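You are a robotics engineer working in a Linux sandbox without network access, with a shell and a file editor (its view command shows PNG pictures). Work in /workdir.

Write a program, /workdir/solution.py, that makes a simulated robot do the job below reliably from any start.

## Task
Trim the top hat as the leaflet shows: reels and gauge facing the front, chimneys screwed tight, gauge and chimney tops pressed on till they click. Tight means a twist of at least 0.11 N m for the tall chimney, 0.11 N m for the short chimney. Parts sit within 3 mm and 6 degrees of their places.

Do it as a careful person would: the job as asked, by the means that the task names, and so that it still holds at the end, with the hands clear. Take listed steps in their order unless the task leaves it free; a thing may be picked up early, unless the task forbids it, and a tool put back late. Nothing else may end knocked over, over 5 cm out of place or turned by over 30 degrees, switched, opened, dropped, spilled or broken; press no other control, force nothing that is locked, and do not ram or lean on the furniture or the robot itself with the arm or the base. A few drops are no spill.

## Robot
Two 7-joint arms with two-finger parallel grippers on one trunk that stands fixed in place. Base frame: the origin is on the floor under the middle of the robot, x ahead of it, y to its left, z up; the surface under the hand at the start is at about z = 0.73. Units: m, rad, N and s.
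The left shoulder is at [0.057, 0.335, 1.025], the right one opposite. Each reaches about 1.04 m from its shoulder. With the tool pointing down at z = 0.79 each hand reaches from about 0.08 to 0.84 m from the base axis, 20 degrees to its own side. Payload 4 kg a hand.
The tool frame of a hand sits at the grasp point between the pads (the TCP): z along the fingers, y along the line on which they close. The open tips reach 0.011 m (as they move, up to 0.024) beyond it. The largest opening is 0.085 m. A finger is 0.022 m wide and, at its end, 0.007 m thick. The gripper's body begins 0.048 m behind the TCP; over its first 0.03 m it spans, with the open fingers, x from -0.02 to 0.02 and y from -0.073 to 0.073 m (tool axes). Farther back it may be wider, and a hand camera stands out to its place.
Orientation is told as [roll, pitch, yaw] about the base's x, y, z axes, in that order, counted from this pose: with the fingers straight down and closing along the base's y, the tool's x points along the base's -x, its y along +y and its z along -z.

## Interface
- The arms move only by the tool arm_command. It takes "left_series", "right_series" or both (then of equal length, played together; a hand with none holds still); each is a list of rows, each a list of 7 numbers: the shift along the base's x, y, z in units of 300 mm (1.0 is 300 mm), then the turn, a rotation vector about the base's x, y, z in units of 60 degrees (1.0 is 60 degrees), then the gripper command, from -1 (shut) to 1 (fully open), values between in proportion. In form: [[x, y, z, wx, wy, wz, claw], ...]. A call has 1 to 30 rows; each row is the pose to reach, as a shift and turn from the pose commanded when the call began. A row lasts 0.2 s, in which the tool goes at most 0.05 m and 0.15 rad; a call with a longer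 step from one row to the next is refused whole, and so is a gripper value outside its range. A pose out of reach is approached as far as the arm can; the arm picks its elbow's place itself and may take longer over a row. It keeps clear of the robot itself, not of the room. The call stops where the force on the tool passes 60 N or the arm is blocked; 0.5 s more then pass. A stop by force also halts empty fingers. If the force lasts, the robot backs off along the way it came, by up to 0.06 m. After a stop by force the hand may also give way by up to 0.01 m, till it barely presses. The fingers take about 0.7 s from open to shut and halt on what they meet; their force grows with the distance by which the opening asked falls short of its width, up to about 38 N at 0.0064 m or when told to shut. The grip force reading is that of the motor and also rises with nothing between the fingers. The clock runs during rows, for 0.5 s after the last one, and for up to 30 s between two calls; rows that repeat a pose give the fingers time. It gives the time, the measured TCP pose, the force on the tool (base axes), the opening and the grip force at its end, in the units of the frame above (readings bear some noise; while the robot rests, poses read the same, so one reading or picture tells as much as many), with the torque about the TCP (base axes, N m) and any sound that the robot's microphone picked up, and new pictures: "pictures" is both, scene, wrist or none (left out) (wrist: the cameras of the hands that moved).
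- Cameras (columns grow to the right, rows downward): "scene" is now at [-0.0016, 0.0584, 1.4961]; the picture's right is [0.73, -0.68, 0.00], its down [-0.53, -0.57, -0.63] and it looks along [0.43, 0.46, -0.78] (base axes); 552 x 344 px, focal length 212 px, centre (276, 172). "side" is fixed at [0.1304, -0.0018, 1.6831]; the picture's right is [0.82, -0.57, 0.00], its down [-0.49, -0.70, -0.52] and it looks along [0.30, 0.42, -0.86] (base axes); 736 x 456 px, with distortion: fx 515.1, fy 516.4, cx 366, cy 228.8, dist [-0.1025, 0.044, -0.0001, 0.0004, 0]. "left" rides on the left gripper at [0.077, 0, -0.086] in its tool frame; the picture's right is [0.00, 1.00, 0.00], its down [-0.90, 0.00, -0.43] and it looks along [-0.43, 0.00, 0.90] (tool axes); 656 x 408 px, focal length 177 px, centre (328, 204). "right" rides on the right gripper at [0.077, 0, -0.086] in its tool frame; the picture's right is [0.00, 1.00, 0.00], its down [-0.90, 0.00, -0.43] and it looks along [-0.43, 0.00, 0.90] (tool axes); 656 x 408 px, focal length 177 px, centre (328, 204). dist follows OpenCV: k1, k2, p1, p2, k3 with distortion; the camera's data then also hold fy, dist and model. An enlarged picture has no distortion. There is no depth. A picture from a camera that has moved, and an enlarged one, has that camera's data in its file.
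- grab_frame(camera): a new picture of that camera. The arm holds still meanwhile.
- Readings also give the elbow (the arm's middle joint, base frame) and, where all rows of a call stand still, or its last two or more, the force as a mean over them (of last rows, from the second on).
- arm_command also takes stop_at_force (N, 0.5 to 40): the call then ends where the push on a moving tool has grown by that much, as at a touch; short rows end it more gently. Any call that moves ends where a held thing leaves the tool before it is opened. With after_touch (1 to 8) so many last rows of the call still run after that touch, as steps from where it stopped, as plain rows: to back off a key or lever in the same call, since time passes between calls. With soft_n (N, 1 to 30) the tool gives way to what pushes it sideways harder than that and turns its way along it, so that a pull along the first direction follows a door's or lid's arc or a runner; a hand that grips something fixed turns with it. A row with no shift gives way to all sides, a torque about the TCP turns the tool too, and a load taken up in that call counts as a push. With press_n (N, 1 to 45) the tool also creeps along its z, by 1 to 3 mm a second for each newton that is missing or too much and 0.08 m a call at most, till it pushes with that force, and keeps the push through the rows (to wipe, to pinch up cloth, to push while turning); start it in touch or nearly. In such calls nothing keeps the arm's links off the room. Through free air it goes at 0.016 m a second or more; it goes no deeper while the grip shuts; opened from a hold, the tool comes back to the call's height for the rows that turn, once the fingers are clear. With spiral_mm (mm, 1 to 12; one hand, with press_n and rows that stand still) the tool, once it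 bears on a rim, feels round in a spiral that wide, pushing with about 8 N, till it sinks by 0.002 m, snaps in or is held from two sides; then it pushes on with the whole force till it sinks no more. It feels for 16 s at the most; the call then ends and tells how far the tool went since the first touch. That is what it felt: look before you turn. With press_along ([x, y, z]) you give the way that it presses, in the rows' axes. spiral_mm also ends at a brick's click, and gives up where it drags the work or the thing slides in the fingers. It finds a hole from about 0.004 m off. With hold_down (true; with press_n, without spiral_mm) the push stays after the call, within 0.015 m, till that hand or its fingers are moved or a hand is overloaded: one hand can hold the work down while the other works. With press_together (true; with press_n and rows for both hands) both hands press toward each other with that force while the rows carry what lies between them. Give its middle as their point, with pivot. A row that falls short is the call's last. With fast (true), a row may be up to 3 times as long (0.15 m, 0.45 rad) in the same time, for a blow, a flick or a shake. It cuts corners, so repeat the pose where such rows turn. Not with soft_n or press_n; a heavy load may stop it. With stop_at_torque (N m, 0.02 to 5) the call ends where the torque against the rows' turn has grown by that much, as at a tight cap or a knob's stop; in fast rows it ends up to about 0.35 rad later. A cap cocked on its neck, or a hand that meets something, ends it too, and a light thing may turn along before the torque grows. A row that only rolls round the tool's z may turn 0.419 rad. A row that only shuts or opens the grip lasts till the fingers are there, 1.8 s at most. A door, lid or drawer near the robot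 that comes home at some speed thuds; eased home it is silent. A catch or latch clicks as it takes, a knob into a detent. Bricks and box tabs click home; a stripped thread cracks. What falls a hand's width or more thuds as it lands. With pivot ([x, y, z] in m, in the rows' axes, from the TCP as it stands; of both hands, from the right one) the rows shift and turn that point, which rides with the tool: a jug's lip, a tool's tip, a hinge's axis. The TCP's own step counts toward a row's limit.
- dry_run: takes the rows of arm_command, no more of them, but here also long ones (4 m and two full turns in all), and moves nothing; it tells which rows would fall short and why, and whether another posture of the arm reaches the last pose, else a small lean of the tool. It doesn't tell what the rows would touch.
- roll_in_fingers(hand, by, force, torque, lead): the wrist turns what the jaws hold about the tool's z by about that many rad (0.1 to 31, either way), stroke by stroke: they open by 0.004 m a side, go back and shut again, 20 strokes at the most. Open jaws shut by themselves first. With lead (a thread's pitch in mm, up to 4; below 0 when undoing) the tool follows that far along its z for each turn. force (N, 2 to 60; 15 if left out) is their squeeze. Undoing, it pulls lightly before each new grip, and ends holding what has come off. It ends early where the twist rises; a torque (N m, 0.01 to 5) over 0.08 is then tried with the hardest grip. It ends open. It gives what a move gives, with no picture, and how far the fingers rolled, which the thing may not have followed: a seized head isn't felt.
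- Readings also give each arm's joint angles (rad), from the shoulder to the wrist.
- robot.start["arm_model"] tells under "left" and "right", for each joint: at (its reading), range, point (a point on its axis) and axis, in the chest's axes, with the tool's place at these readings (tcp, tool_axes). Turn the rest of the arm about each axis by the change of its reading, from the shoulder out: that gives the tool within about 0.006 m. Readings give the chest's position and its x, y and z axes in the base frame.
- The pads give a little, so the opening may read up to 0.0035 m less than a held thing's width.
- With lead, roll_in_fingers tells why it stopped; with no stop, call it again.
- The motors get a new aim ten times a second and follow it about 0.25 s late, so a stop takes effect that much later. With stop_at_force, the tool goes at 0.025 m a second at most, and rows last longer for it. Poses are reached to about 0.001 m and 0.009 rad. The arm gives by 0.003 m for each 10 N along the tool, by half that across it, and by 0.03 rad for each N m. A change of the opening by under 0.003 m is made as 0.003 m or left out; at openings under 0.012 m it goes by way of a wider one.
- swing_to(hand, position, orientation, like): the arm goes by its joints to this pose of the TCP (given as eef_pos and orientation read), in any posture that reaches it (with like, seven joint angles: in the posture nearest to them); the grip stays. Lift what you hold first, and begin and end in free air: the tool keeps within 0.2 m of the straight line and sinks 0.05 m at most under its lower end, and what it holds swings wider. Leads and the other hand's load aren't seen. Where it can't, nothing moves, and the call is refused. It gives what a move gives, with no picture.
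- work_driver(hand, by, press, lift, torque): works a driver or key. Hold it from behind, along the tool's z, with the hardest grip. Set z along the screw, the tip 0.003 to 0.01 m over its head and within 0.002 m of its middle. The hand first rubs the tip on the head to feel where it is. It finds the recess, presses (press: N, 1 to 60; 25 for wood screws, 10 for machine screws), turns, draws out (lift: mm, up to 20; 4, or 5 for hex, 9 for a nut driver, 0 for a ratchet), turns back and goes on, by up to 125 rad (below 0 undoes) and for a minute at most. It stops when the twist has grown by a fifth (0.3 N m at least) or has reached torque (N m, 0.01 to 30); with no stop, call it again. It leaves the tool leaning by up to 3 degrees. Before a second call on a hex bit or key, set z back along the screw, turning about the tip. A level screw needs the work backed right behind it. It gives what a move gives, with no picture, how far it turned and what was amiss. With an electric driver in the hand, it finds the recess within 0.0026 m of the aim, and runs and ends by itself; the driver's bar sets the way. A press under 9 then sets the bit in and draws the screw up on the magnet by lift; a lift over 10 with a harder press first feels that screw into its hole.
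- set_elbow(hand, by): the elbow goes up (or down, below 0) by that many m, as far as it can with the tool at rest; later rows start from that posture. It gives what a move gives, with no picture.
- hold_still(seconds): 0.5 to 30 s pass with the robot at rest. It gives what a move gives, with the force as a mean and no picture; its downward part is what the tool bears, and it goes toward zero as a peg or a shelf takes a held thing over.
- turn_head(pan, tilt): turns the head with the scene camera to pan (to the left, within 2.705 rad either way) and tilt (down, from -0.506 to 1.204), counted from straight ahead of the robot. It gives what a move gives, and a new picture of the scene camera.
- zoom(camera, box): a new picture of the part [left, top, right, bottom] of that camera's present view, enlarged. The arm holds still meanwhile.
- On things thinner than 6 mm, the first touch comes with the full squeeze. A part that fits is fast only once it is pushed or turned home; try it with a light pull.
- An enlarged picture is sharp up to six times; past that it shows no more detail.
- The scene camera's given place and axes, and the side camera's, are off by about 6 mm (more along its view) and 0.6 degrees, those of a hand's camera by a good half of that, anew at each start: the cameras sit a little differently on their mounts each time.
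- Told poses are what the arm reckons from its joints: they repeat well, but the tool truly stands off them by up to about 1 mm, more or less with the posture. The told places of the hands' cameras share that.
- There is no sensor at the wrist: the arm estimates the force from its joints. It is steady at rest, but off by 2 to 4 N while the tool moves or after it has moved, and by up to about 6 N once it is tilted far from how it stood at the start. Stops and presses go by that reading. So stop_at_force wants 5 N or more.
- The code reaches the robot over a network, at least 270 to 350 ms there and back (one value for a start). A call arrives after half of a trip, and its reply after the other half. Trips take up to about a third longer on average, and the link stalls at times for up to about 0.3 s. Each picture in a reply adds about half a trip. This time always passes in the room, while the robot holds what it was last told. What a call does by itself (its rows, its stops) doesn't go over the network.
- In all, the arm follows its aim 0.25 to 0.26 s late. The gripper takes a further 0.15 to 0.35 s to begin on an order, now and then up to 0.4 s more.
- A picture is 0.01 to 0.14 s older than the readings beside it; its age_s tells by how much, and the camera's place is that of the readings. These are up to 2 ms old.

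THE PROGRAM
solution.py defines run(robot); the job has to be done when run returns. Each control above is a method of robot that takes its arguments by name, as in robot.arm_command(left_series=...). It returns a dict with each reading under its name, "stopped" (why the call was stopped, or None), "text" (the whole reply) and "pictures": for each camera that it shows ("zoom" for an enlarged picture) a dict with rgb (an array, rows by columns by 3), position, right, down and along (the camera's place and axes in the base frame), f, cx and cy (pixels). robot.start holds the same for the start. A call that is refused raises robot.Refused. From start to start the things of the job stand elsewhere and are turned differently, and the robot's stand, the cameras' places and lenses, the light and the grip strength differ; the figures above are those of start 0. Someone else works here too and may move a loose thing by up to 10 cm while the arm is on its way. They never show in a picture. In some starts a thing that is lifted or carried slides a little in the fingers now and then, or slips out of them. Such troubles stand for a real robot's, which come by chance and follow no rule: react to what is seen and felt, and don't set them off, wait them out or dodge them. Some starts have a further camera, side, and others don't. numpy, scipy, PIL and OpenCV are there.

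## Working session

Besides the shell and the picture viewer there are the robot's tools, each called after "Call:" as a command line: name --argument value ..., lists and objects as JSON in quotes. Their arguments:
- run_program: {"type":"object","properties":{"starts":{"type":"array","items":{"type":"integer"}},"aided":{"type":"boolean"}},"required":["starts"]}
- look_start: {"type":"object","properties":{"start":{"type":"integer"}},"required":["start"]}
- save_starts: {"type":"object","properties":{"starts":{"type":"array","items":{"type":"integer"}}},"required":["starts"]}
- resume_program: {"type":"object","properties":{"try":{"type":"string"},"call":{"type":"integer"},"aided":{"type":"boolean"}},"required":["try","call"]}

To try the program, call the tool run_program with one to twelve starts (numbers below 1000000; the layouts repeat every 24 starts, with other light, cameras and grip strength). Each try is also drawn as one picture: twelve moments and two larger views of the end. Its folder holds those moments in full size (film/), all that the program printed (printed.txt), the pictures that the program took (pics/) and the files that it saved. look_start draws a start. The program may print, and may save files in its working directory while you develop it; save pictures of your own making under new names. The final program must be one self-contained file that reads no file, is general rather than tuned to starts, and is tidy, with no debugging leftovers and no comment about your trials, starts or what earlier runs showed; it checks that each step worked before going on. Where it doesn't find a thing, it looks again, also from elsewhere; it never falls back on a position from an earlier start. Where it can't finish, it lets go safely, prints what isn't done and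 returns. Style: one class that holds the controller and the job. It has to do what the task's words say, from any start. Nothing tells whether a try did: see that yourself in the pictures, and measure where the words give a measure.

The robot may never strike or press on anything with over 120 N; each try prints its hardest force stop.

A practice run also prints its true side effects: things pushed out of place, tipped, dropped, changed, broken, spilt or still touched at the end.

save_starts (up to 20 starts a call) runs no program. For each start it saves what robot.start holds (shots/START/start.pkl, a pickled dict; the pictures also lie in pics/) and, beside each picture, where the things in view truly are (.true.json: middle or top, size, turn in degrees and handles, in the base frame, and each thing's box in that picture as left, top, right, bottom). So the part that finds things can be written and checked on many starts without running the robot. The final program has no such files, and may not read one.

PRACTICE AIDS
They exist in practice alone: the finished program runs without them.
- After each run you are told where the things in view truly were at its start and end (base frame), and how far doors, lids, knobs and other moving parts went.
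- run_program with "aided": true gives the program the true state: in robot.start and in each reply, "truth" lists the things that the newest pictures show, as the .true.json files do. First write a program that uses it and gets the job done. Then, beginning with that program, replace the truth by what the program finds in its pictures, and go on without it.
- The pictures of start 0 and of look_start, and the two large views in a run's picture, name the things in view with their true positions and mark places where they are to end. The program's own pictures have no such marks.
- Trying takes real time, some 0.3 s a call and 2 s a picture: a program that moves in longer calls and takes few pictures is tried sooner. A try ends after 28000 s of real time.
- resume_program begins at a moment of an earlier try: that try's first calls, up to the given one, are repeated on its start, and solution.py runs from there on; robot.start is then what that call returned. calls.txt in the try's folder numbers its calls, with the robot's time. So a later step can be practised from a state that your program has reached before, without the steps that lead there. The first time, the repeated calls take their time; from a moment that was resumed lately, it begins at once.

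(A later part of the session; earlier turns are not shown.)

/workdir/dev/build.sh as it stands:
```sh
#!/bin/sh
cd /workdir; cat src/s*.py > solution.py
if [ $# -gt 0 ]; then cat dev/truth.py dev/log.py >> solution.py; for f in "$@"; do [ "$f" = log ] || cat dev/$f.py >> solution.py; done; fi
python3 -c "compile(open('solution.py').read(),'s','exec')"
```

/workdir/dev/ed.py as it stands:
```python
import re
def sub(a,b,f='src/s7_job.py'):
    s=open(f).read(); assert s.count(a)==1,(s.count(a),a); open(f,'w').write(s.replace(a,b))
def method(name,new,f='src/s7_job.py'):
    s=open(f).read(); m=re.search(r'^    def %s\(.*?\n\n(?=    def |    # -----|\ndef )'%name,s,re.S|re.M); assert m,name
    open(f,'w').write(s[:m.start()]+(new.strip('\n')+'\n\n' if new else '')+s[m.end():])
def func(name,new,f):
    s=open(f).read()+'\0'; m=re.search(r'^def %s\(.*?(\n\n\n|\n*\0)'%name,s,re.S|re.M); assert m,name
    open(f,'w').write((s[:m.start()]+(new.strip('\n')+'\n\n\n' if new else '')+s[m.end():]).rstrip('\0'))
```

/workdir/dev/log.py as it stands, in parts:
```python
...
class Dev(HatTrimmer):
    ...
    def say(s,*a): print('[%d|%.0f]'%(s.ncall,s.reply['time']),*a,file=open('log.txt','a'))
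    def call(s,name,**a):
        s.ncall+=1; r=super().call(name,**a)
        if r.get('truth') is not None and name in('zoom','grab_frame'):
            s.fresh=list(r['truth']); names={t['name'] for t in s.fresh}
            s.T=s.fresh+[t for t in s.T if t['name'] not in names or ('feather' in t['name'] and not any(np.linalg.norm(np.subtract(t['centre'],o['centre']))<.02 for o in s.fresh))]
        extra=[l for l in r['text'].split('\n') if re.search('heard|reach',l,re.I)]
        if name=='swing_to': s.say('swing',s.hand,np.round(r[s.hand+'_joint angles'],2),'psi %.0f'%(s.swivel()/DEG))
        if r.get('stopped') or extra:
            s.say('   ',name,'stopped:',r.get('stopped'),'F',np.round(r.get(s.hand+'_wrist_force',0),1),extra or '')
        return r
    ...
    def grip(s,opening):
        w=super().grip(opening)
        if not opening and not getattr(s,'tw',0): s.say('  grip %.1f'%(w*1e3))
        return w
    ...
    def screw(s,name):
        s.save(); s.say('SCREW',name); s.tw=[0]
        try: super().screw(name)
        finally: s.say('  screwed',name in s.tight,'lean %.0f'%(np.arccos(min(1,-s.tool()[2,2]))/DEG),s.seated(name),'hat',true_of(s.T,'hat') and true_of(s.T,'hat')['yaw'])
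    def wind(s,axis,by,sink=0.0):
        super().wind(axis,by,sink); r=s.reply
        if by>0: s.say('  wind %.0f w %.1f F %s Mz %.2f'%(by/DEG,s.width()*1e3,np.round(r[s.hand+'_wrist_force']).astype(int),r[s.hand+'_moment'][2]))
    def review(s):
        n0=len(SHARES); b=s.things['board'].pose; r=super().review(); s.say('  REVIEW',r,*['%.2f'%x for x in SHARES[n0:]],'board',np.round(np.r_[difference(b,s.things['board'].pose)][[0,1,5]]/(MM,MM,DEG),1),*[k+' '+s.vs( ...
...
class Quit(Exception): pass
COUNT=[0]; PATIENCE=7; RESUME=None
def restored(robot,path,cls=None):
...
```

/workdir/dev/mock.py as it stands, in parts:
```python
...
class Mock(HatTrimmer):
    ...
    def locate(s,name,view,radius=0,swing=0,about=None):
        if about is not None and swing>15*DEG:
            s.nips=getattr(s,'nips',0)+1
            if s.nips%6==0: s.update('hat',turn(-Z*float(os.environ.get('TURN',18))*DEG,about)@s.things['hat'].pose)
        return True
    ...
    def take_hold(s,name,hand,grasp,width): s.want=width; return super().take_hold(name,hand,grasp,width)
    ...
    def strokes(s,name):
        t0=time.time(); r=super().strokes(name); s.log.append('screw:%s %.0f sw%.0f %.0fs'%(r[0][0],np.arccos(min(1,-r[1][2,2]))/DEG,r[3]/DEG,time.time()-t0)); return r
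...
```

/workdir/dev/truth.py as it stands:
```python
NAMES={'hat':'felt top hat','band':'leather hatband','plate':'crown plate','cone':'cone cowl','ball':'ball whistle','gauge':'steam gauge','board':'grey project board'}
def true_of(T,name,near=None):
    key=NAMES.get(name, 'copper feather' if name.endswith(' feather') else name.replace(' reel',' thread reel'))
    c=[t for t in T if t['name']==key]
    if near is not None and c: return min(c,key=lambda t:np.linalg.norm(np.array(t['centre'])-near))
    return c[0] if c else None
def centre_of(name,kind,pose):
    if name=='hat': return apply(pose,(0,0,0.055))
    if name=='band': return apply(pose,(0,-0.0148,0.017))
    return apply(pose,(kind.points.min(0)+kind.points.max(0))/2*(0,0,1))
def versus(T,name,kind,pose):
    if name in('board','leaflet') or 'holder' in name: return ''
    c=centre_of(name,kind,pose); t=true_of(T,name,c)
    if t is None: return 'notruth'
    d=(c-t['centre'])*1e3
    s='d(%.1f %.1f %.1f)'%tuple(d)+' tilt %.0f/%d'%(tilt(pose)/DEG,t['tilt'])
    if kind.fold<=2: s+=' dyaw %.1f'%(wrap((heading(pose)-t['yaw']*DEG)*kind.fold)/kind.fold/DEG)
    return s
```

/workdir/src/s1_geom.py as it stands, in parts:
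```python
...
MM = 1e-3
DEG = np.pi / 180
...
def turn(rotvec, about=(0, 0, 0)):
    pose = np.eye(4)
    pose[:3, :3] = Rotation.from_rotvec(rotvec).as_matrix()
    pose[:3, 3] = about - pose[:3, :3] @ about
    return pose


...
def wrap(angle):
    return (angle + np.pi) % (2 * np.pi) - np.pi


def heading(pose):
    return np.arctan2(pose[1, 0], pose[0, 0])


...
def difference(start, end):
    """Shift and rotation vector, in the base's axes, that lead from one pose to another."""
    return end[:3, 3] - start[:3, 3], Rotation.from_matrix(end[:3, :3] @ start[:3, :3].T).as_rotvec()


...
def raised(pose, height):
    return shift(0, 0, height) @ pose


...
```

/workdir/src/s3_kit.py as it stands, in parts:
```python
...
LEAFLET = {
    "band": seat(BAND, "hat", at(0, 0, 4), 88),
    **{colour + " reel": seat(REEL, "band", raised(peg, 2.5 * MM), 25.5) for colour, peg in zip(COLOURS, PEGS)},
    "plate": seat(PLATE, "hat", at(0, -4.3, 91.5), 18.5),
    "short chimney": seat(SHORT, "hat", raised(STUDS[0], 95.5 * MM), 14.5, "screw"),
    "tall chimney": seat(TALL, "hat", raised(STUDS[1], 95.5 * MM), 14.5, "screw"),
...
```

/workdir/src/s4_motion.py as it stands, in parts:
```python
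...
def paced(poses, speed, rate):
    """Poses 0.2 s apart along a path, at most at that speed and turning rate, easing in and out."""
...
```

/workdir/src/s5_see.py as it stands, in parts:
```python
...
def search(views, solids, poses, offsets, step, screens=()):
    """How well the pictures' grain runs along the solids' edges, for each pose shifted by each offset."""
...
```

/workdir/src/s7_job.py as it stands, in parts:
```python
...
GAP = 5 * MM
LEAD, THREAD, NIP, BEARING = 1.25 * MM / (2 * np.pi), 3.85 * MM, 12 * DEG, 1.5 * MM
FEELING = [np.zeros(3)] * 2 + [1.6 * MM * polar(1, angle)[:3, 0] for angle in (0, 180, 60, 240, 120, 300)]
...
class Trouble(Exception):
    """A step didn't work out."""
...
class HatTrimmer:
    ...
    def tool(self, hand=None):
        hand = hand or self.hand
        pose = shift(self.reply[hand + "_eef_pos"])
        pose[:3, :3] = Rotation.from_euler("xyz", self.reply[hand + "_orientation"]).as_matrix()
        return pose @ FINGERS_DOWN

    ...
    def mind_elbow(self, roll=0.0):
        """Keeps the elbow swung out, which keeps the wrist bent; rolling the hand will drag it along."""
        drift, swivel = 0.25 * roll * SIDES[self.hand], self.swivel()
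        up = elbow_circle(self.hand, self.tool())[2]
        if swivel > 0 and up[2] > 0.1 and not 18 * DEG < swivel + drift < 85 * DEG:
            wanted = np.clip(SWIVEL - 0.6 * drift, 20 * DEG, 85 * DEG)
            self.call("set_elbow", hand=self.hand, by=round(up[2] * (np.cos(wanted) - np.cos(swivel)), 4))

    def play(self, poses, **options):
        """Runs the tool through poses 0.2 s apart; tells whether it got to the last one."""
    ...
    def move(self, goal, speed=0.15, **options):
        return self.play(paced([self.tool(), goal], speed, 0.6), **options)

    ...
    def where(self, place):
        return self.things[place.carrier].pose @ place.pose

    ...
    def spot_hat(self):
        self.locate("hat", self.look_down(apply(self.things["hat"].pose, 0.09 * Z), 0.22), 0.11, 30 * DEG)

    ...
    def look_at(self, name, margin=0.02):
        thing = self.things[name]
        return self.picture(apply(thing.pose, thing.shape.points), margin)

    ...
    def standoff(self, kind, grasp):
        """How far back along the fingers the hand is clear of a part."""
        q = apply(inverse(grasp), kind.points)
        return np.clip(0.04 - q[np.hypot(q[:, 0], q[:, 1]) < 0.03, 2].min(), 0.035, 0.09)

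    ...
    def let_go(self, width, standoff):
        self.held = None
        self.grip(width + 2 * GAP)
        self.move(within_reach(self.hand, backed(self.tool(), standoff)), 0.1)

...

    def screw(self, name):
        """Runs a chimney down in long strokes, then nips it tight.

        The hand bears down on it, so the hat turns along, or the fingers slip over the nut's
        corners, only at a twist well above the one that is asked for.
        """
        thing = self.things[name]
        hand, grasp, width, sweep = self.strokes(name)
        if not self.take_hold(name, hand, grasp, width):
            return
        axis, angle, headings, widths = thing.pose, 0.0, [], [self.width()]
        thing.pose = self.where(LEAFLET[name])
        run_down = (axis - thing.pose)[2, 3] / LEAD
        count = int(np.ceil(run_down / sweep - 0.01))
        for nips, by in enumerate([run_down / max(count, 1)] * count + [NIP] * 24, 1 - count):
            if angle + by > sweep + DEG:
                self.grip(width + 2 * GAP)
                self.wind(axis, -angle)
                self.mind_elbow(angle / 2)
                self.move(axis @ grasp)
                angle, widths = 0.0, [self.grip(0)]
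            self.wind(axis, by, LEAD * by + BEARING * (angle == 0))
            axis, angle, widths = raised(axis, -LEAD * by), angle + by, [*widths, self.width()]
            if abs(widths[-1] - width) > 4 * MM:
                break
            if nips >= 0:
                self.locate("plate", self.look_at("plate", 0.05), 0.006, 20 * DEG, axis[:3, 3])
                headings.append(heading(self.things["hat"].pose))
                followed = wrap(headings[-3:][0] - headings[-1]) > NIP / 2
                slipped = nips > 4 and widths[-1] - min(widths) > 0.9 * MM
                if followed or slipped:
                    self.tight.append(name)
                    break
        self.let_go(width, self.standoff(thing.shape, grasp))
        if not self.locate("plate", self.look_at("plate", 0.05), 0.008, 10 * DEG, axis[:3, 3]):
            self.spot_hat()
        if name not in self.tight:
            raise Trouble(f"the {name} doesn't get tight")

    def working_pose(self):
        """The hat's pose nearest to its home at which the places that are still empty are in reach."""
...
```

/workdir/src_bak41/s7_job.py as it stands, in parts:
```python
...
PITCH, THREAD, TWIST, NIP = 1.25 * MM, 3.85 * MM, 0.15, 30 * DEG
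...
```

Call:
resume_program --try "042_start73" --call 181 --aided true

```text
start 73: the program ran to its end; ended at 630 s after 83 calls; force stops 0; side effects: th short is still touched; picture: runs/045_start73/film.png
truly, at the start (base frame, m): felt top hat middle [0.431, 0.545, 0.794], turned -90.0 degrees; leather hatband middle [0.437, 0.915, 0.756], turned -33.0 degrees; red thread reel middle [0.292, 0.268, 0.757], turned -25.0 degrees; yellow thread reel middle [0.306, 0.395, 0.757], turned -90.0 degrees; green thread reel middle [0.311, 0.215, 0.757], turned -90.0 degrees; blue thread reel middle [0.306, 0.335, 0.757], turned -90.0 degrees; purple thread reel middle [0.366, 0.24, 0.757], turned -90.0 degrees; copper feather middle [0.556, 0.29, 0.8], turned -90.0 degrees; copper feather middle [0.556, 0.23, 0.8], turned -90.0 degrees; crown plate middle [0.456, 0.34, 0.748], turned -4.0 degrees; tall chimney middle [0.491, 0.22, 0.773], turned -90.0 degrees; cone cowl middle [0.376, 0.151, 0.751], turned -67.0 degrees; short chimney middle [0.438, 0.213, 0.752], turned -130.0 degrees; ball whistle middle [0.439, 0.148, 0.752], turned -165.0 degrees; steam gauge middle [0.551, 0.365, 0.769], turned -90.0 degrees; grey project board middle [0.431, 0.545, 0.746], turned -90.0 degrees
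truly, at the end (base frame, m): felt top hat middle [0.432, 0.544, 0.794], turned -93.0 degrees; leather hatband middle [0.416, 0.546, 0.76], turned -94.0 degrees; red thread reel middle [0.367, 0.639, 0.764], turned 70.0 degrees; yellow thread reel middle [0.332, 0.601, 0.764], turned -13.0 degrees; green thread reel middle [0.318, 0.553, 0.764], turned 14.0 degrees; blue thread reel middle [0.326, 0.502, 0.764], turned 38.0 degrees; purple thread reel middle [0.355, 0.461, 0.764], turned -117.0 degrees; copper feather middle [0.556, 0.29, 0.8], turned -90.0 degrees; copper feather middle [0.556, 0.23, 0.8], turned -90.0 degrees; crown plate middle [0.428, 0.544, 0.84], turned -94.0 degrees; tall chimney middle [0.491, 0.22, 0.773], turned -90.0 degrees; cone cowl middle [0.376, 0.151, 0.751], turned -67.0 degrees; short chimney middle [0.446, 0.509, 0.856], turned 7.0 degrees; ball whistle middle [0.439, 0.148, 0.752], turned -165.0 degrees; steam gauge middle [0.551, 0.365, 0.769], turned -90.0 degrees; grey project board middle [0.431, 0.545, 0.746], turned -90.0 degrees
resumed from /workdir/runs/044_start73/state_181_4384.pkl 438.4
FAILED done
real 645 s, sim 630 s, pictures 69
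```

```bash
cd /workdir; cut -c1-150 runs/045_start73/log.txt
```

```text
[185|450]   locate v69 short chimney True 0.71 0.71 0.70 moved [ 3.2 -2.7  0. ] 0.4 err d(0.9 0.1 0.4) tilt 0/0
[215|546] start (-89.0, -90.0, 0.834, 0.831, [0.739, 0.849])
[216|548] T 0.08 STOP by 5.5 tot 2.86 Mz -0.15 Fz 2 w 26.9 
[217|550] T 0.08 STOP by 7.7 tot 2.88 Mz -0.11 Fz 0 w 26.9 
[218|553] T 0.13      by 11.6 tot 2.92 Mz -0.08 Fz 1 w 26.9 
[219|555] T 0.13 STOP by 6.6 tot 2.93 Mz -0.03 Fz 2 w 26.9 
[221|557] T 0.13      by 12.2 tot 2.97 Mz -0.02 Fz 2 w 26.9 (-132.0, -90.0, 0.834, 0.831, [0.739, 0.849])
[222|560] T 0.13      by 11.8 tot 3.00 Mz -0.08 Fz 2 w 26.9 
[223|562] T 0.13 STOP by 10.1 tot 3.03 Mz -0.09 Fz 1 w 26.9 
[224|565] T 0.13 STOP by 9.6 tot 3.06 Mz -0.16 Fz 1 w 26.9 
[225|566] T 0.18 STOP by 0.4 tot 3.06 Mz -0.16 Fz 2 w 26.4 
[227|567] T 0.18 STOP by 0.3 tot 3.06 Mz -0.06 Fz 2 w 26.9 (-165.0, -90.0, 0.834, 0.831, [0.739, 0.849])
[228|569] T 0.23 STOP by 2.9 tot 3.07 Mz -0.01 Fz 1 w 26.9 
[229|570] T 0.23 STOP by 0.4 tot 3.07 Mz -0.14 Fz 2 w 26.9 
[230|571] T 0.28 STOP by 0.7 tot 3.07 Mz -0.13 Fz 2 w 26.9 
[231|572] T 0.28 STOP by 0.6 tot 3.07 Mz 0.01 Fz 2 w 26.9 
[233|574] T 0.33 STOP by 0.6 tot 3.07 Mz -0.16 Fz 2 w 26.9 (-169.0, -90.0, 0.834, 0.831, [0.739, 0.849])
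[234|575] T 0.33 STOP by 1.0 tot 3.07 Mz -0.28 Fz 2 w 26.9 
[235|577] T 0.43 STOP by 0.6 tot 3.08 Mz -0.09 Fz 2 w 26.9 
[236|578] T 0.43 STOP by 1.1 tot 3.08 Mz -0.14 Fz 1 w 26.9 
[237|579] T 0.53 STOP by 0.9 tot 3.08 Mz 0.06 Fz 2 w 26.9 
[239|582] T 0.53      by 11.5 tot 3.11 Mz 0.26 Fz 2 w 28.1 (-171.0, -91.0, 0.834, 0.831, [0.739, 0.849])
[240|585] T 0.53      by 12.3 tot 3.15 Mz 0.10 Fz 1 w 27.6 
[241|587] T 0.53      by 11.7 tot 3.18 Mz 0.19 Fz 2 w 26.9 
[242|589] T 0.53      by 12.1 tot 3.21 Mz 0.22 Fz 2 w 27.6 
[243|591] T 0.53      by 12.1 tot 3.25 Mz 0.07 Fz -0 w 27.6 
[245|593] T 0.53      by 12.1 tot 3.28 Mz 0.21 Fz 4 w 26.4 (-172.0, -91.0, 0.834, 0.831, [0.739, 0.849])
[246|596] T 0.53      by 11.5 tot 3.31 Mz 0.27 Fz 2 w 27.6 
[247|598] T 0.53      by 12.3 tot 3.35 Mz 0.02 Fz 1 w 28.1 
[248|600] T 0.53      by 12.1 tot 3.38 Mz 0.20 Fz 2 w 26.9 
[249|603] T 0.53      by 11.9 tot 3.41 Mz 0.23 Fz 4 w 27.1 
[254|614] regrip
[256|616] T 0.53      by 11.7 tot 3.45 Mz -0.18 Fz 7 w 28.1 (172.0, -93.0, 0.834, 0.831, [0.739, 0.849])
[257|619] T 0.53      by 12.0 tot 3.48 Mz 0.00 Fz 5 w 28.1 
[258|621] T 0.53      by 12.0 tot 3.51 Mz 0.01 Fz 6 w 28.1 
[259|623] T 0.53      by 12.1 tot 3.55 Mz 0.06 Fz 8 w 28.1 
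[260|625] T 0.53      by 11.7 tot 3.58 Mz 0.03 Fz 5 w 28.1 
[262|627] T 0.53      by 12.0 tot 3.61 Mz -0.06 Fz 8 w 28.1 (112.0, -93.0, 0.833, 0.83, [0.739, 0.849])
[263|630] T 0.53      by 12.3 tot 3.65 Mz -0.04 Fz 4 w 28.1 
[264|630] end (100.0, -93.0, 0.833, 0.83, [0.739, 0.849])
```

```bash
cd /workdir; cat > dev/c62.py <<'EOF'
import re,glob
for f in sorted(glob.glob('runs/03[6-9]*/log.txt')+glob.glob('runs/04*/log.txt')):
    y=None; out=[]
    for l in open(f):
        m=re.search(r'seating v\d+ (\w+) chimney True.*foot (\d+) yaw (-?\d+)',l)
        if m: y=(m[1],int(m[2]),int(m[3]))
        m=re.search(r'(twists|screwed).*lean (\d+) TRUE.*foot (\d+) yaw (-?\d+)',l)
        if m and y: out.append('%s lean%s %s->%s %.2f'%(y[0][0],m[2],y[1],m[3],3+((y[2]-int(m[4])+60)%360-60)/360))
    if out: print(f[5:16],' | '.join(out))
EOF
python3 dev/c62.py; grep -h "heard" runs/0[34]*/log.txt | sed 's/.*heard/heard/' | sort | uniq -c; cat runs/045_start73/printed.txt | head; tail -3 runs/045_start73/calls.txt
```

```text
039_start32 s lean15 99->95 3.08 | t lean30 99->95 2.92
039_start35 s lean0 99->95 3.08 | t lean0 99->95 3.06
040_start29 s lean15 99->95 3.05 | t lean30 99->95 2.92
040_start34 s lean15 99->95 3.09 | t lean30 99->95 2.93
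040_start35 s lean0 99->95 3.09 | t lean0 99->95 3.16
041_start52 s lean30 99->95 3.74 | t lean30 99->95 2.95
041_start53 s lean16 99->95 3.07 | t lean30 99->95 2.92
041_start54 s lean0 99->95 3.10 | t lean0 99->95 3.12
041_start59 s lean0 99->95 3.08 | t lean0 99->95 3.06
042_start73 s lean0 99->94 3.48 | s lean0 99->94 3.48 | t lean0 99->94 3.46
042_start74 s lean15 99->95 3.17 | t lean30 99->95 3.21
042_start76 s lean30 99->94 3.35 | t lean30 99->94 3.31
042_start79 s lean0 99->94 3.48 | s lean0 99->94 3.48 | t lean0 98->94 2.85 | t lean0 98->94 2.85
044_start73 t lean0 98->93 2.88 | t lean0 98->93 2.99
     42 heard: snap']
      2 heard: thud']
resumed from /workdir/runs/044_start73/state_181_4384.pkl 438.4
FAILED done
real 645 s, sim 630 s, pictures 69
262 627.7 s zoom
263 629.9 s arm_command
264 630.1 s zoom
```

```bash
cd /workdir; sed -n '/^def paced/,/^def /p' src/s4_motion.py; cat > /tmp/e3.py <<'EOF'
exec(open('/workdir/dev/ed.py').read())
sub('''LEAD, THREAD, NIP, BEARING = 1.25 * MM / (2 * np.pi), 3.85 * MM, 12 * DEG, 1.5 * MM''','''LEAD, THREAD, NIP, BEARING, TWIST = 1.25 * MM / (2 * np.pi), 3.85 * MM, 12 * DEG, 0.7 * MM, 0.3''')
method('wind','''    def wind(self, axis, by, sink=0.0, feeling=False):
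        """Swings the tool clockwise round an upright axis, if need be feeling for the twist; tells how far it got."""
        path = [raised(turn(-Z * by * share, axis[:3, 3]) @ self.tool(), -sink * share)
                for share in np.linspace(0, 1, int(abs(by) / (2 * DEG)) + 2)]
        if feeling:
            self.play(path[1:], stop_at_torque=TWIST)
        else:
            self.play(paced(path, 0.2, 0.66))
        return by - difference(path[-1], self.tool())[1][2]
''')
method('screw','''    def screw(self, name):
        """Runs a chimney nearly down in long strokes, then nips it tight.

        It is tight once the twist keeps stopping the hand, the hat turns along or the fingers slip over the
        nut's corners. The hand bears on the first chimney, lest the second draw the plate from under it.
        """
        thing = self.things[name]
        hand, grasp, width, sweep = self.strokes(name)
        if not self.take_hold(name, hand, grasp, width):
            return
        axis, turns, widths, gains, headings = thing.pose, [], [self.width()], [], []
        thing.pose = self.where(LEAFLET[name])
        run_down = max((axis - thing.pose)[2, 3] / LEAD - 4 * NIP, 0)
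        count = int(np.ceil(run_down / sweep))
        for nips, by in enumerate([run_down / max(count, 1)] * count + [NIP] * 40, 1 - count):
            if sum(turns) + by > sweep + 2 * DEG:
                self.grip(width + 2 * GAP)
                self.wind(axis, -sum(turns))
                self.mind_elbow(sum(turns) / 2)
                self.move(axis @ grasp)
                turns, widths = [], [self.grip(0)]
            gains.append(self.wind(axis, by, LEAD * by + BEARING * (not turns and not self.tight), nips > 0))
            axis, turns, widths = raised(axis, -LEAD * gains[-1]), turns + gains[-1:], widths + [self.width()]
            if abs(widths[-1] - width) > 4 * MM:
                break
            stalled = nips > 2 and self.reply["stopped"] and sum(gains[-3:]) < NIP
            if nips >= 0 and gains[-1] > NIP / 3:
                self.locate("plate", self.look_at("plate", 0.05), 0.006, 20 * DEG, axis[:3, 3])
                headings.append(heading(self.things["hat"].pose))
            followed = headings and wrap(headings[-3:][0] - headings[-1]) > NIP / 2
            slipped = nips > 4 and widths[-1] - min(widths) > 0.9 * MM
            if stalled or followed or slipped:
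                self.tight.append(name)
                break
        self.let_go(width, self.standoff(thing.shape, grasp))
        if not self.locate("plate", self.look_at("plate", 0.05), 0.008, 10 * DEG, axis[:3, 3]):
            self.spot_hat()
        if name not in self.tight:
            raise Trouble(f"the {name} doesn't get tight")
''')
f='dev/log.py'
sub('''    def wind(s,axis,by,sink=0.0):
        super().wind(axis,by,sink); r=s.reply
        if by>0: s.say('  wind %.0f w %.1f F %s Mz %.2f'%(by/DEG,s.width()*1e3,np.round(r[s.hand+'_wrist_force']).astype(int),r[s.hand+'_moment'][2]))
''','''    def wind(s,axis,by,sink=0.0,feeling=False):
        g=super().wind(axis,by,sink,feeling); r=s.reply
        if by>0: s.tw.append('%.0f%s/%.1f/%.0f'%(g/DEG,'!'*bool(r['stopped']),s.width()*1e3,r[s.hand+'_wrist_force'][2]))
        return g
''',f)
sub("finally: s.say('  screwed',","finally: s.say('  winds',*s.tw[1:]); s.say('  screwed',",f)
sub("if r.get('stopped') or extra:","if (r.get('stopped') and 'stop_at_torque' not in a) or extra:",f)
EOF
python3 /tmp/e3.py; dev/build.sh; seq 0 3 | OMP_NUM_THREADS=1 xargs -P2 -n1 python3 dev/mock.py 2>&1 | sed -e 's/ban.*screw/... screw/' | cut -c1-200; cat dev/L.sh
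```

```text
def paced(poses, speed, rate):
    """Poses 0.2 s apart along a path, at most at that speed and turning rate, easing in and out."""
    steps = [difference(a, b) for a, b in zip(poses, poses[1:])]
    cost = np.cumsum([0] + [max(np.linalg.norm(d) / speed, np.linalg.norm(w) / rate, 1e-9) / 0.2
                            for d, w in steps])
    count = int(np.ceil(cost[-1] + 1)) if cost[-1] > 0.5 else 1
    weights = np.ones(count)
    weights[[0, -1]] = 0.5
    rows = []
    for mark in np.cumsum(weights) / weights.sum() * cost[-1]:
        i = min(np.searchsorted(cost, mark), len(cost) - 1)
        rows.append(between(poses[i - 1], poses[i], (mark - cost[i - 1]) / (cost[i] - cost[i - 1])))
    return rows


def leaning(lean, azimuth, yaw):
0 cpu 12 sim 567 pics 91 ... screw:l 0 sw210 0s, hat 0 0 1s, slid:l 0, cone:l 0/0, press:l 0, ball:l 0/0, press:l 0, gaue:l 0/0, press:l 0, rigr:l 0/0, lefr:l 10/10v
1 cpu 15 sim 591 pics 94 ... screw:l 0 sw210 0s, hat 0 0 1s, slid:l 0, cone:l 0/0, press:l 0, ball:l 0/0, press:l 0, gaue:l 0/0, press:l 0, rigr:l 0/0, lefr:l 10/10v
2 cpu 12 sim 621 pics 97 ... screw:l 30 sw120 0s, hat 0 24 1s, slid:l 10, cone:l 15/15, press:l 10, ball:l 15/15, press:l 10, gaue:r 30/30, press:l 10, rigr:r 20/20, lefr:r 0/0(stop w2), lefr:l 40/40,
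3 cpu 12 sim 653 pics 99 ... screw:r 30 sw105 0s, hat 0 24 1s, slid:r 10, cone:r 15/15, press:r 20, ball:r 15/15, press:r 10, gaue:r 10/10, press:r 10, rigr:r 10/10, lefr:r 0/0(stop w2), lefr:l 40/40,
cat /workdir/runs/$1/log.txt | sed 's/stopped: stopped in row \([0-9]*\) (\(left\|right\) hand): the force on the tool changed.*got F/TOUCH row \1 F/; s/    arm_command stopped: None/    ran/; s/arm_command //' | cut -c1-${2:-170}
```

```bash
cd /workdir; sed -i 's/PATIENCE=7/PATIENCE=12/' dev/log.py; dev/build.sh log
```

```text
(no output)
```

Call:
run_program --starts '[12,13,14,15]' --aided false

```text
start 12: the program ran to its end; ended at 508 s after 209 calls; force stops 0; side effects: none; picture: runs/046_start12/film.png
truly, at the start (base frame, m): felt top hat middle [0.814, 0.059, 0.794], turned -135.0 degrees; leather hatband middle [1.028, 0.327, 0.756], turned 88.0 degrees; red thread reel middle [0.552, -0.045, 0.757], turned 146.0 degrees; yellow thread reel middle [0.62, 0.04, 0.757], turned -135.0 degrees; green thread reel middle [0.51, -0.075, 0.757], turned -142.0 degrees; blue thread reel middle [0.578, -0.002, 0.757], turned -135.0 degrees; purple thread reel middle [0.553, -0.112, 0.757], turned -135.0 degrees; copper feather middle [0.724, -0.21, 0.8], turned -135.0 degrees; copper feather middle [0.681, -0.253, 0.8], turned -135.0 degrees; crown plate middle [0.515, -0.232, 0.748], turned 36.0 degrees; tall chimney middle [0.628, -0.214, 0.773], turned -135.0 degrees; cone cowl middle [0.59, -0.299, 0.751], turned 60.0 degrees; short chimney middle [0.582, -0.169, 0.762], turned -135.0 degrees; ball whistle middle [0.43, -0.103, 0.752], turned -54.0 degrees; steam gauge middle [0.765, -0.181, 0.746], turned -100.0 degrees
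truly, at the end (base frame, m): felt top hat middle [0.814, 0.059, 0.794], turned -135.0 degrees; leather hatband middle [0.804, 0.069, 0.76], turned -135.0 degrees; red thread reel middle [0.829, 0.171, 0.764], turned -156.0 degrees; yellow thread reel middle [0.778, 0.166, 0.764], turned -131.0 degrees; green thread reel middle [0.735, 0.139, 0.764], turned -98.0 degrees; blue thread reel middle [0.708, 0.096, 0.764], turned -109.0 degrees; purple thread reel middle [0.702, 0.045, 0.764], turned -84.0 degrees; copper feather middle [0.724, -0.21, 0.8], turned -135.0 degrees; copper feather middle [0.681, -0.253, 0.8], turned -135.0 degrees; crown plate middle [0.811, 0.063, 0.84], turned -134.0 degrees; tall chimney middle [0.628, -0.214, 0.773], turned -135.0 degrees; cone cowl middle [0.59, -0.299, 0.751], turned 60.0 degrees; short chimney middle [0.801, 0.024, 0.861], turned -133.0 degrees; ball whistle middle [0.43, -0.103, 0.752], turned -54.0 degrees; steam gauge middle [0.765, -0.181, 0.746], turned -100.0 degrees
Stopped: the robot refused swing_to: it found no way there; nothing moved.
Not done: short chimney, tall chimney, cone, ball, gauge, right feather, left feather.
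real 770 s, sim 506 s, pictures 72

start 13: the program ran to its end; ended at 1357 s after 630 calls; force stops 0; side effects: none; picture: runs/046_start13/film.png
truly, at the start (base frame, m): felt top hat middle [0.777, 0.094, 0.794], turned -135.0 degrees; leather hatband middle [0.994, 0.336, 0.756], turned 82.0 degrees; red thread reel middle [0.498, -0.009, 0.757], turned -135.0 degrees; yellow thread reel middle [0.583, 0.076, 0.757], turned -135.0 degrees; green thread reel middle [0.459, -0.055, 0.757], turned -135.0 degrees; blue thread reel middle [0.541, 0.034, 0.757], turned -135.0 degrees; purple thread reel middle [0.516, -0.076, 0.757], turned -135.0 degrees; copper feather middle [0.686, -0.175, 0.8], turned -135.0 degrees; copper feather middle [0.644, -0.217, 0.8], turned -135.0 degrees; crown plate middle [0.394, -0.13, 0.748], turned 71.0 degrees; tall chimney middle [0.591, -0.178, 0.773], turned -135.0 degrees; cone cowl middle [0.643, -0.03, 0.751], turned -147.0 degrees; short chimney middle [0.544, -0.133, 0.762], turned -135.0 degrees; ball whistle middle [0.691, -0.058, 0.752], turned -67.0 degrees; steam gauge middle [0.735, -0.118, 0.769], turned -135.0 degrees; grey project board middle [0.777, 0.094, 0.746], turned -135.0 degrees
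truly, at the end (base frame, m): felt top hat middle [0.776, 0.092, 0.794], turned -112.0 degrees; leather hatband middle [0.761, 0.098, 0.76], turned -111.0 degrees; red thread reel middle [0.742, 0.201, 0.764], turned -111.0 degrees; yellow thread reel middle [0.698, 0.176, 0.764], turned -107.0 degrees; green thread reel middle [0.669, 0.133, 0.764], turned -70.0 degrees; blue thread reel middle [0.662, 0.084, 0.764], turned -85.0 degrees; purple thread reel middle [0.678, 0.035, 0.764], turned -21.0 degrees; copper feather middle [0.686, -0.175, 0.8], turned -135.0 degrees; copper feather middle [0.644, -0.217, 0.8], turned -135.0 degrees; crown plate middle [0.771, 0.093, 0.84], turned -112.0 degrees; tall chimney middle [0.804, 0.117, 0.868], turned -86.0 degrees; cone cowl middle [0.804, 0.117, 0.904], turned -110.0 degrees; short chimney middle [0.778, 0.054, 0.857], turned -132.0 degrees; ball whistle middle [0.782, 0.054, 0.888], turned -47.0 degrees; steam gauge middle [0.736, -0.118, 0.769], turned -135.0 degrees
Stopped: the ball doesn't click.
Not done: ball, gauge, right feather, left feather.
real 2851 s, sim 1357 s, pictures 161

start 14: the program ran to its end; ended at 1125 s after 466 calls; force stops 0; side effects: none; picture: runs/046_start14/film.png
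truly, at the start (base frame, m): felt top hat middle [0.751, 0.14, 0.794], turned -135.0 degrees; leather hatband middle [1.029, 0.392, 0.756], turned 157.0 degrees; red thread reel middle [0.471, 0.039, 0.757], turned -135.0 degrees; yellow thread reel middle [0.556, 0.123, 0.757], turned -135.0 degrees; green thread reel middle [0.432, -0.007, 0.757], turned -135.0 degrees; blue thread reel middle [0.514, 0.081, 0.757], turned -135.0 degrees; purple thread reel middle [0.505, -0.024, 0.757], turned -92.0 degrees; copper feather middle [0.657, -0.128, 0.8], turned -135.0 degrees; copper feather middle [0.615, -0.171, 0.8], turned -135.0 degrees; crown plate middle [0.609, -0.037, 0.748], turned -135.0 degrees; tall chimney middle [0.562, -0.131, 0.773], turned -135.0 degrees; cone cowl middle [0.516, -0.182, 0.751], turned -100.0 degrees; short chimney middle [0.516, -0.085, 0.762], turned -135.0 degrees; ball whistle middle [0.589, -0.241, 0.752], turned -59.0 degrees; steam gauge middle [0.679, -0.076, 0.746], turned -173.0 degrees; grey project board middle [0.751, 0.14, 0.746], turned -135.0 degrees
truly, at the end (base frame, m): felt top hat middle [0.751, 0.139, 0.794], turned -113.0 degrees; leather hatband middle [0.738, 0.143, 0.76], turned -114.0 degrees; red thread reel middle [0.723, 0.246, 0.764], turned -113.0 degrees; yellow thread reel middle [0.677, 0.223, 0.764], turned -126.0 degrees; green thread reel middle [0.647, 0.182, 0.764], turned -70.0 degrees; blue thread reel middle [0.638, 0.132, 0.764], turned -50.0 degrees; purple thread reel middle [0.652, 0.083, 0.764], turned 9.0 degrees; copper feather middle [0.657, -0.128, 0.8], turned -135.0 degrees; copper feather middle [0.615, -0.171, 0.8], turned -135.0 degrees; crown plate middle [0.748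, 0.142, 0.84], turned -114.0 degrees; tall chimney middle [0.78, 0.164, 0.868], turned -92.0 degrees; cone cowl middle [0.78, 0.164, 0.904], turned -18.0 degrees; short chimney middle [0.753, 0.101, 0.857], turned -95.0 degrees; ball whistle middle [0.753, 0.101, 0.883], turned -83.0 degrees; steam gauge middle [0.728, 0.15, 0.865], turned 68.0 degrees
Stopped: the robot refused swing_to: it found no way there; nothing moved.
Not done: gauge, right feather, left feather.
real 2591 s, sim 1124 s, pictures 127

start 15: the program ran to its end; ended at 1283 s after 590 calls; force stops 0; side effects: none; picture: runs/046_start15/film.png
truly, at the start (base frame, m): felt top hat middle [0.742, 0.035, 0.794], turned -135.0 degrees; leather hatband middle [1.009, 0.279, 0.756], turned 88.0 degrees; red thread reel middle [0.48, -0.072, 0.757], turned 136.0 degrees; yellow thread reel middle [0.548, 0.018, 0.757], turned -135.0 degrees; green thread reel middle [0.426, -0.093, 0.757], turned -102.0 degrees; blue thread reel middle [0.506, -0.025, 0.757], turned -135.0 degrees; purple thread reel middle [0.481, -0.134, 0.757], turned -135.0 degrees; copper feather middle [0.65, -0.233, 0.8], turned -135.0 degrees; copper feather middle [0.608, -0.276, 0.8], turned -135.0 degrees; crown plate middle [0.602, -0.142, 0.748], turned -135.0 degrees; tall chimney middle [0.555, -0.237, 0.773], turned -135.0 degrees; cone cowl middle [0.525, -0.33, 0.751], turned 50.0 degrees; short chimney middle [0.514, -0.18, 0.752], turned 146.0 degrees; ball whistle middle [0.499, 0.066, 0.743], turned -178.0 degrees; steam gauge middle [0.675, -0.177, 0.746], turned -150.0 degrees; grey project board middle [0.742, 0.035, 0.746], turned -135.0 degrees
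truly, at the end (base frame, m): felt top hat middle [0.755, 0.03, 0.794], turned -131.0 degrees; leather hatband middle [0.743, 0.038, 0.76], turned -130.0 degrees; red thread reel middle [0.758, 0.142, 0.764], turned 135.0 degrees; yellow thread reel middle [0.708, 0.133, 0.764], turned -141.0 degrees; green thread reel middle [0.668, 0.102, 0.764], turned -55.0 degrees; blue thread reel middle [0.644, 0.057, 0.764], turned -71.0 degrees; purple thread reel middle [0.643, 0.006, 0.764], turned -46.0 degrees; copper feather middle [0.853, 0.05, 0.809], turned -77.0 degrees; copper feather middle [0.75, -0.072, 0.809], turned 177.0 degrees; crown plate middle [0.753, 0.033, 0.84], turned -131.0 degrees; tall chimney middle [0.789, 0.046, 0.868], turned -114.0 degrees; cone cowl middle [0.789, 0.046, 0.904], turned 71.0 degrees; short chimney middle [0.745, -0.006, 0.857], turned 80.0 degrees; ball whistle middle [0.745, -0.006, 0.883], turned -142.0 degrees; steam gauge middle [0.737, 0.048, 0.864], turned -130.0 degrees
The hat is trimmed.
real 2557 s, sim 1283 s, pictures 152
```

```bash
cd /workdir; echo == 12; sh dev/L.sh 046_start12 150 | grep -v "ref v\|inhand\|  found\|  grip" | tail -22; echo == 14;  sh dev/L.sh 046_start14 190 | grep -v "ref v\|inhand\|  found\|  grip\|locate.*plate True" | sed -n '/SCREW short/,$p'; grep -h "swing" runs/046*/log.txt
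```

```text
== 12
[190|478]   locate v68 short chimney True 0.74 0.74 moved [ 0.1 -0.7  0. ] -0.0 err 
[198|490]   locate v71 hat True 0.74 0.74 0.78 moved [-0.4  0.4  0. ] -0.0 err 
[200|497]   put: above goal [ 0.3 -0.4  4.6]
[203|500]   locate v72 hat True 0.77 0.77 0.91 moved [-1.   0.1  0. ] -0.0 err 
[203|500]   seating v72 short chimney True 0.65 0.65 0.49 
[203|500] SCREW short chimney
[205|506] TROUBLE the robot refused swing_to: it found no way there; nothing moved
[205|506]   winds
[205|506]   screwed False lean 0  hat None
[205|506] SCREW short chimney
[206|506] TROUBLE the robot refused swing_to: it found no way there; nothing moved
[206|506]   winds
[206|506]   screwed False lean 0  hat None
[206|506] SCREW short chimney
[207|506] TROUBLE the robot refused swing_to: it found no way there; nothing moved
[207|506]   winds
[207|506]   screwed False lean 0  hat None
[207|506] SCREW short chimney
[208|506] TROUBLE the robot refused swing_to: it found no way there; nothing moved
[208|506]   winds
[208|506]   screwed False lean 0  hat None
[209|506] TROUBLE the robot refused swing_to: it found no way there; nothing moved
== 14
[184|468] SCREW short chimney
[186|472]   locate v71 short chimney True 0.77 0.77 0.65 moved [ 0.3 -0.5  0. ] -0.0 err 
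[249|626]   winds 133/28.1/4 133/26.8/4 132/27.6/5 133/28.1/3 133/26.8/3 133/27.6/4 133/28.1/3 133/26.5/2 12/27.6/1 12/27.6/2 12/27.6/1 11/27.6/2 3!/28.1/1 12/27.6/2 12!/26.8/2 0!/26.8/1 1!/
[249|626]   screwed True lean 15  hat None
[249|626] BRING tall chimney
[249|626] PLAN tall chimney left lean 15/15 w 27.5  0.2s
[251|631]   locate v80 tall chimney True 0.81 0.81 moved [1.1 2.1 0. ] -0.0 err 
[259|646]   locate v83 hat True 0.64 0.64 0.66 moved [-0.3  0.5  0. ] 0.1 err 
[261|656]   put: above goal [0.5 0.2 2.9]
[264|660]   locate v84 hat True 0.75 0.75 0.91 moved [1.  0.3 0. ] 0.1 err 
[264|660]   seating v84 tall chimney True 0.41 0.41 0.34 
[264|660] SCREW tall chimney
[266|665]   locate v85 tall chimney True 0.67 0.67 0.58 moved [-0.  -1.4  0. ] -0.0 err 
[344|841]   winds 96/26.5/2 97/27.6/3 96/28.1/2 97/26.5/2 96/27.6/3 97/28.1/2 96/26.5/3 97/27.6/3 96/28.1/2 96/26.5/1 97/27.6/1 12/28.1/2 12/28.1/2 12/27.6/1 12/27.6/1 8!/26.5/2 9!/26.8/-0 8
[344|841]   screwed True lean 15  hat None
[344|841] BRING cone
[344|841] SLIDE plate
[353|858]   dragged plate  to goal [-0.3  0.6  1.5]
[353|858]   hat 
[353|858] BRING cone
[353|858] PLAN cone left lean 15/15 w 34.0  0.1s
[355|863]   locate v98 cone True 0.97 0.97 moved [0.7 1.2 0. ] -0.0 err 
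[363|876]   locate v101 tall chimney True 0.69 0.69 0.70 moved [-0.7 -0.3  0. ] 0.2 err 
[365|882]   put: above goal [-0.  -0.4 -0.2]
[368|885]   locate v102 tall chimney True 0.67 0.67 0.82 moved [-0.3 -0.3  0. ] -0.3 err 
[368|885]   seating v102 cone True 0.93 0.93 0.54 
[368|885] PRESS cone
[370|888]   locate v103 cone True 0.61 0.61 0.81 moved [0.3 0.2 0. ] 0.5 err 
[377|900]     ran F [-7.2 -0.6 18.3] ['heard: snap']
[378|903]   pressed lean 10 True
[378|903] BRING ball
[378|903] PLAN ball left lean 15/15 w 22.0  0.0s
[380|907]   locate v104 ball True 0.59 0.32 moved [0.7 0.9 0. ] -0.0 err 
[388|921]   locate v107 short chimney True 0.64 0.64 0.38 moved [-1.2 -0.7  0. ] -0.7 err 
[390|928]     TOUCH row 6 F [-0.5 -0.3  4.4] 
[390|928]   put: above goal [-0.3  0.1  0.1]
[393|932]   locate v108 short chimney True 0.61 0.61 0.51 moved [0.2 0.  0. ] 0.0 err 
[393|932]   seating v108 ball True 0.89 0.89 0.63 
[393|932] PRESS ball
[395|935]   locate v109 ball True 0.64 0.64 0.74 moved [-0.1 -0.3  0. ] -0.0 err 
[401|945]     ran F [-3.5  1.6 15.2] ['heard: snap']
[402|947]   pressed lean 9 True
[402|947] BRING gauge
[402|947] PLAN gauge right lean 2/0 w 38.0 (stop) 1.8s
[404|956] swing left [-1.84  0.48 -1.85  1.67  0.46  1.6   0.04] psi 43
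[406|961]   locate v110 gauge True 0.57 0.57 0.75 0.53 moved [36.4 34.6  0.5] 77.9 err 
[406|961] BRING gauge
[406|961] PLAN gauge left lean 41/45 w 38.0  0.0s
[409|975]   locate v111 gauge True 0.51 0.42 0.54 0.64 moved [-35.  -33.6   0.3] -75.5 err 
[409|975] BRING gauge
[409|975] PLAN gauge left lean 3/0 w 38.0 (stop) 1.8s
[411|984]   locate v112 gauge True 0.49 0.58 0.76 0.59 moved [-2.6  0.6  0. ] -1.5 err 
[413|988]     ran F [-1.6 -1.8  2. ] ['left hand out of reach, approached as far as the arm can: row 4 (row 4: joint 4 at its end (1 is at the shoulder); short by 0.008 m and 0.0 rad)']
[415|992] TROUBLE the fingers didn't get hold of the gauge
[415|992] BRING gauge
[415|992] PLAN gauge right lean 2/0 w 38.0 (stop) 1.1s
[419|1008]   locate v113 gauge True 0.59 0.42 0.51 0.54 moved [-0.2  4.   0.9] 0.8 err 
[428|1027]     TOUCH row 3 F [-0.8  0.7  0.1] 
[428|1027]   put: above goal [0.2 0.3 3.9]
[430|1030] BRING gauge
[430|1030] PLAN gauge left lean 30/60 w 38.0  0.0s
[433|1038]   locate v116 gauge False 0.08 0.13 moved [0. 0. 0.] 0.0 err 
[435|1042]   locate v117 hat True 0.73 0.73 0.76 moved [-0.4 -0.3  0. ] 0.7 err 
[435|1042]   REVIEW False 0.73 0.73 0.76 board [0. 0. 0.]
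[436|1048] TROUBLE the gauge isn't where it was
[436|1048] BRING gauge
[442|1056] round 118 120 left [260. -80.] ['gauge']
[446|1079] close 121 122 left [319. -64.] ['gauge']
[446|1079]   ok missing []
[446|1079] BRING gauge
[446|1079] PLAN gauge left lean 29/60 w 38.0  0.0s
[448|1089]   locate v123 gauge True 0.62 0.65 0.66 0.68 moved [2.1 0.6 0.7] 0.5 err 
[458|1113]   put: above goal [ 0.2 -0.2  0.1]
[461|1116]   seating v127 gauge True 0.50 0.45 0.57 
[461|1116] PRESS gauge
[463|1124] TROUBLE the robot refused swing_to: it found no way there; nothing moved
[463|1124]   pressed lean 0 False
[463|1124] PRESS gauge
[464|1124] TROUBLE the robot refused swing_to: it found no way there; nothing moved
[464|1124]   pressed lean 0 False
[464|1124] PRESS gauge
[465|1124] TROUBLE the robot refused swing_to: it found no way there; nothing moved
[465|1124]   pressed lean 0 False
[465|1124] TROUBLE the robot refused swing_to: it found no way there; nothing moved
[466|1124] TROUBLE the robot refused swing_to: it found no way there; nothing moved
[1|9] swing right [-1.84  0.48 -1.85  1.67  0.46  1.61  0.04] psi 44
[69|234] swing left [-1.85  0.47 -1.84  1.67  0.45  1.6   0.05] psi 42
[170|432] swing left [-1.84  0.48 -1.85  1.67  0.46  1.61  0.04] psi 43
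[205|506] TROUBLE the robot refused swing_to: it found no way there; nothing moved
[206|506] TROUBLE the robot refused swing_to: it found no way there; nothing moved
[207|506] TROUBLE the robot refused swing_to: it found no way there; nothing moved
[208|506] TROUBLE the robot refused swing_to: it found no way there; nothing moved
[209|506] TROUBLE the robot refused swing_to: it found no way there; nothing moved
[2|11] swing right [-1.84  0.48 -1.84  1.67  0.46  1.6   0.04] psi 43
[17|49] swing left [-1.85  0.48 -1.85  1.68  0.46  1.6   0.04] psi 43
[49|166] swing right [-1.85  0.48 -1.85  1.68  0.46  1.6   0.04] psi 44
[630|1357] swing left [-1.84  0.48 -1.85  1.68  0.46  1.6   0.04] psi 44
[404|956] swing left [-1.84  0.48 -1.85  1.67  0.46  1.6   0.04] psi 43
[463|1124] TROUBLE the robot refused swing_to: it found no way there; nothing moved
[464|1124] TROUBLE the robot refused swing_to: it found no way there; nothing moved
[465|1124] TROUBLE the robot refused swing_to: it found no way there; nothing moved
[465|1124] TROUBLE the robot refused swing_to: it found no way there; nothing moved
[466|1124] TROUBLE the robot refused swing_to: it found no way there; nothing moved
[2|11] swing right [-1.84  0.48 -1.85  1.68  0.46  1.6   0.04] psi 43
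[457|1004] swing left [-1.84  0.48 -1.84  1.67  0.45  1.61  0.05] psi 43
```

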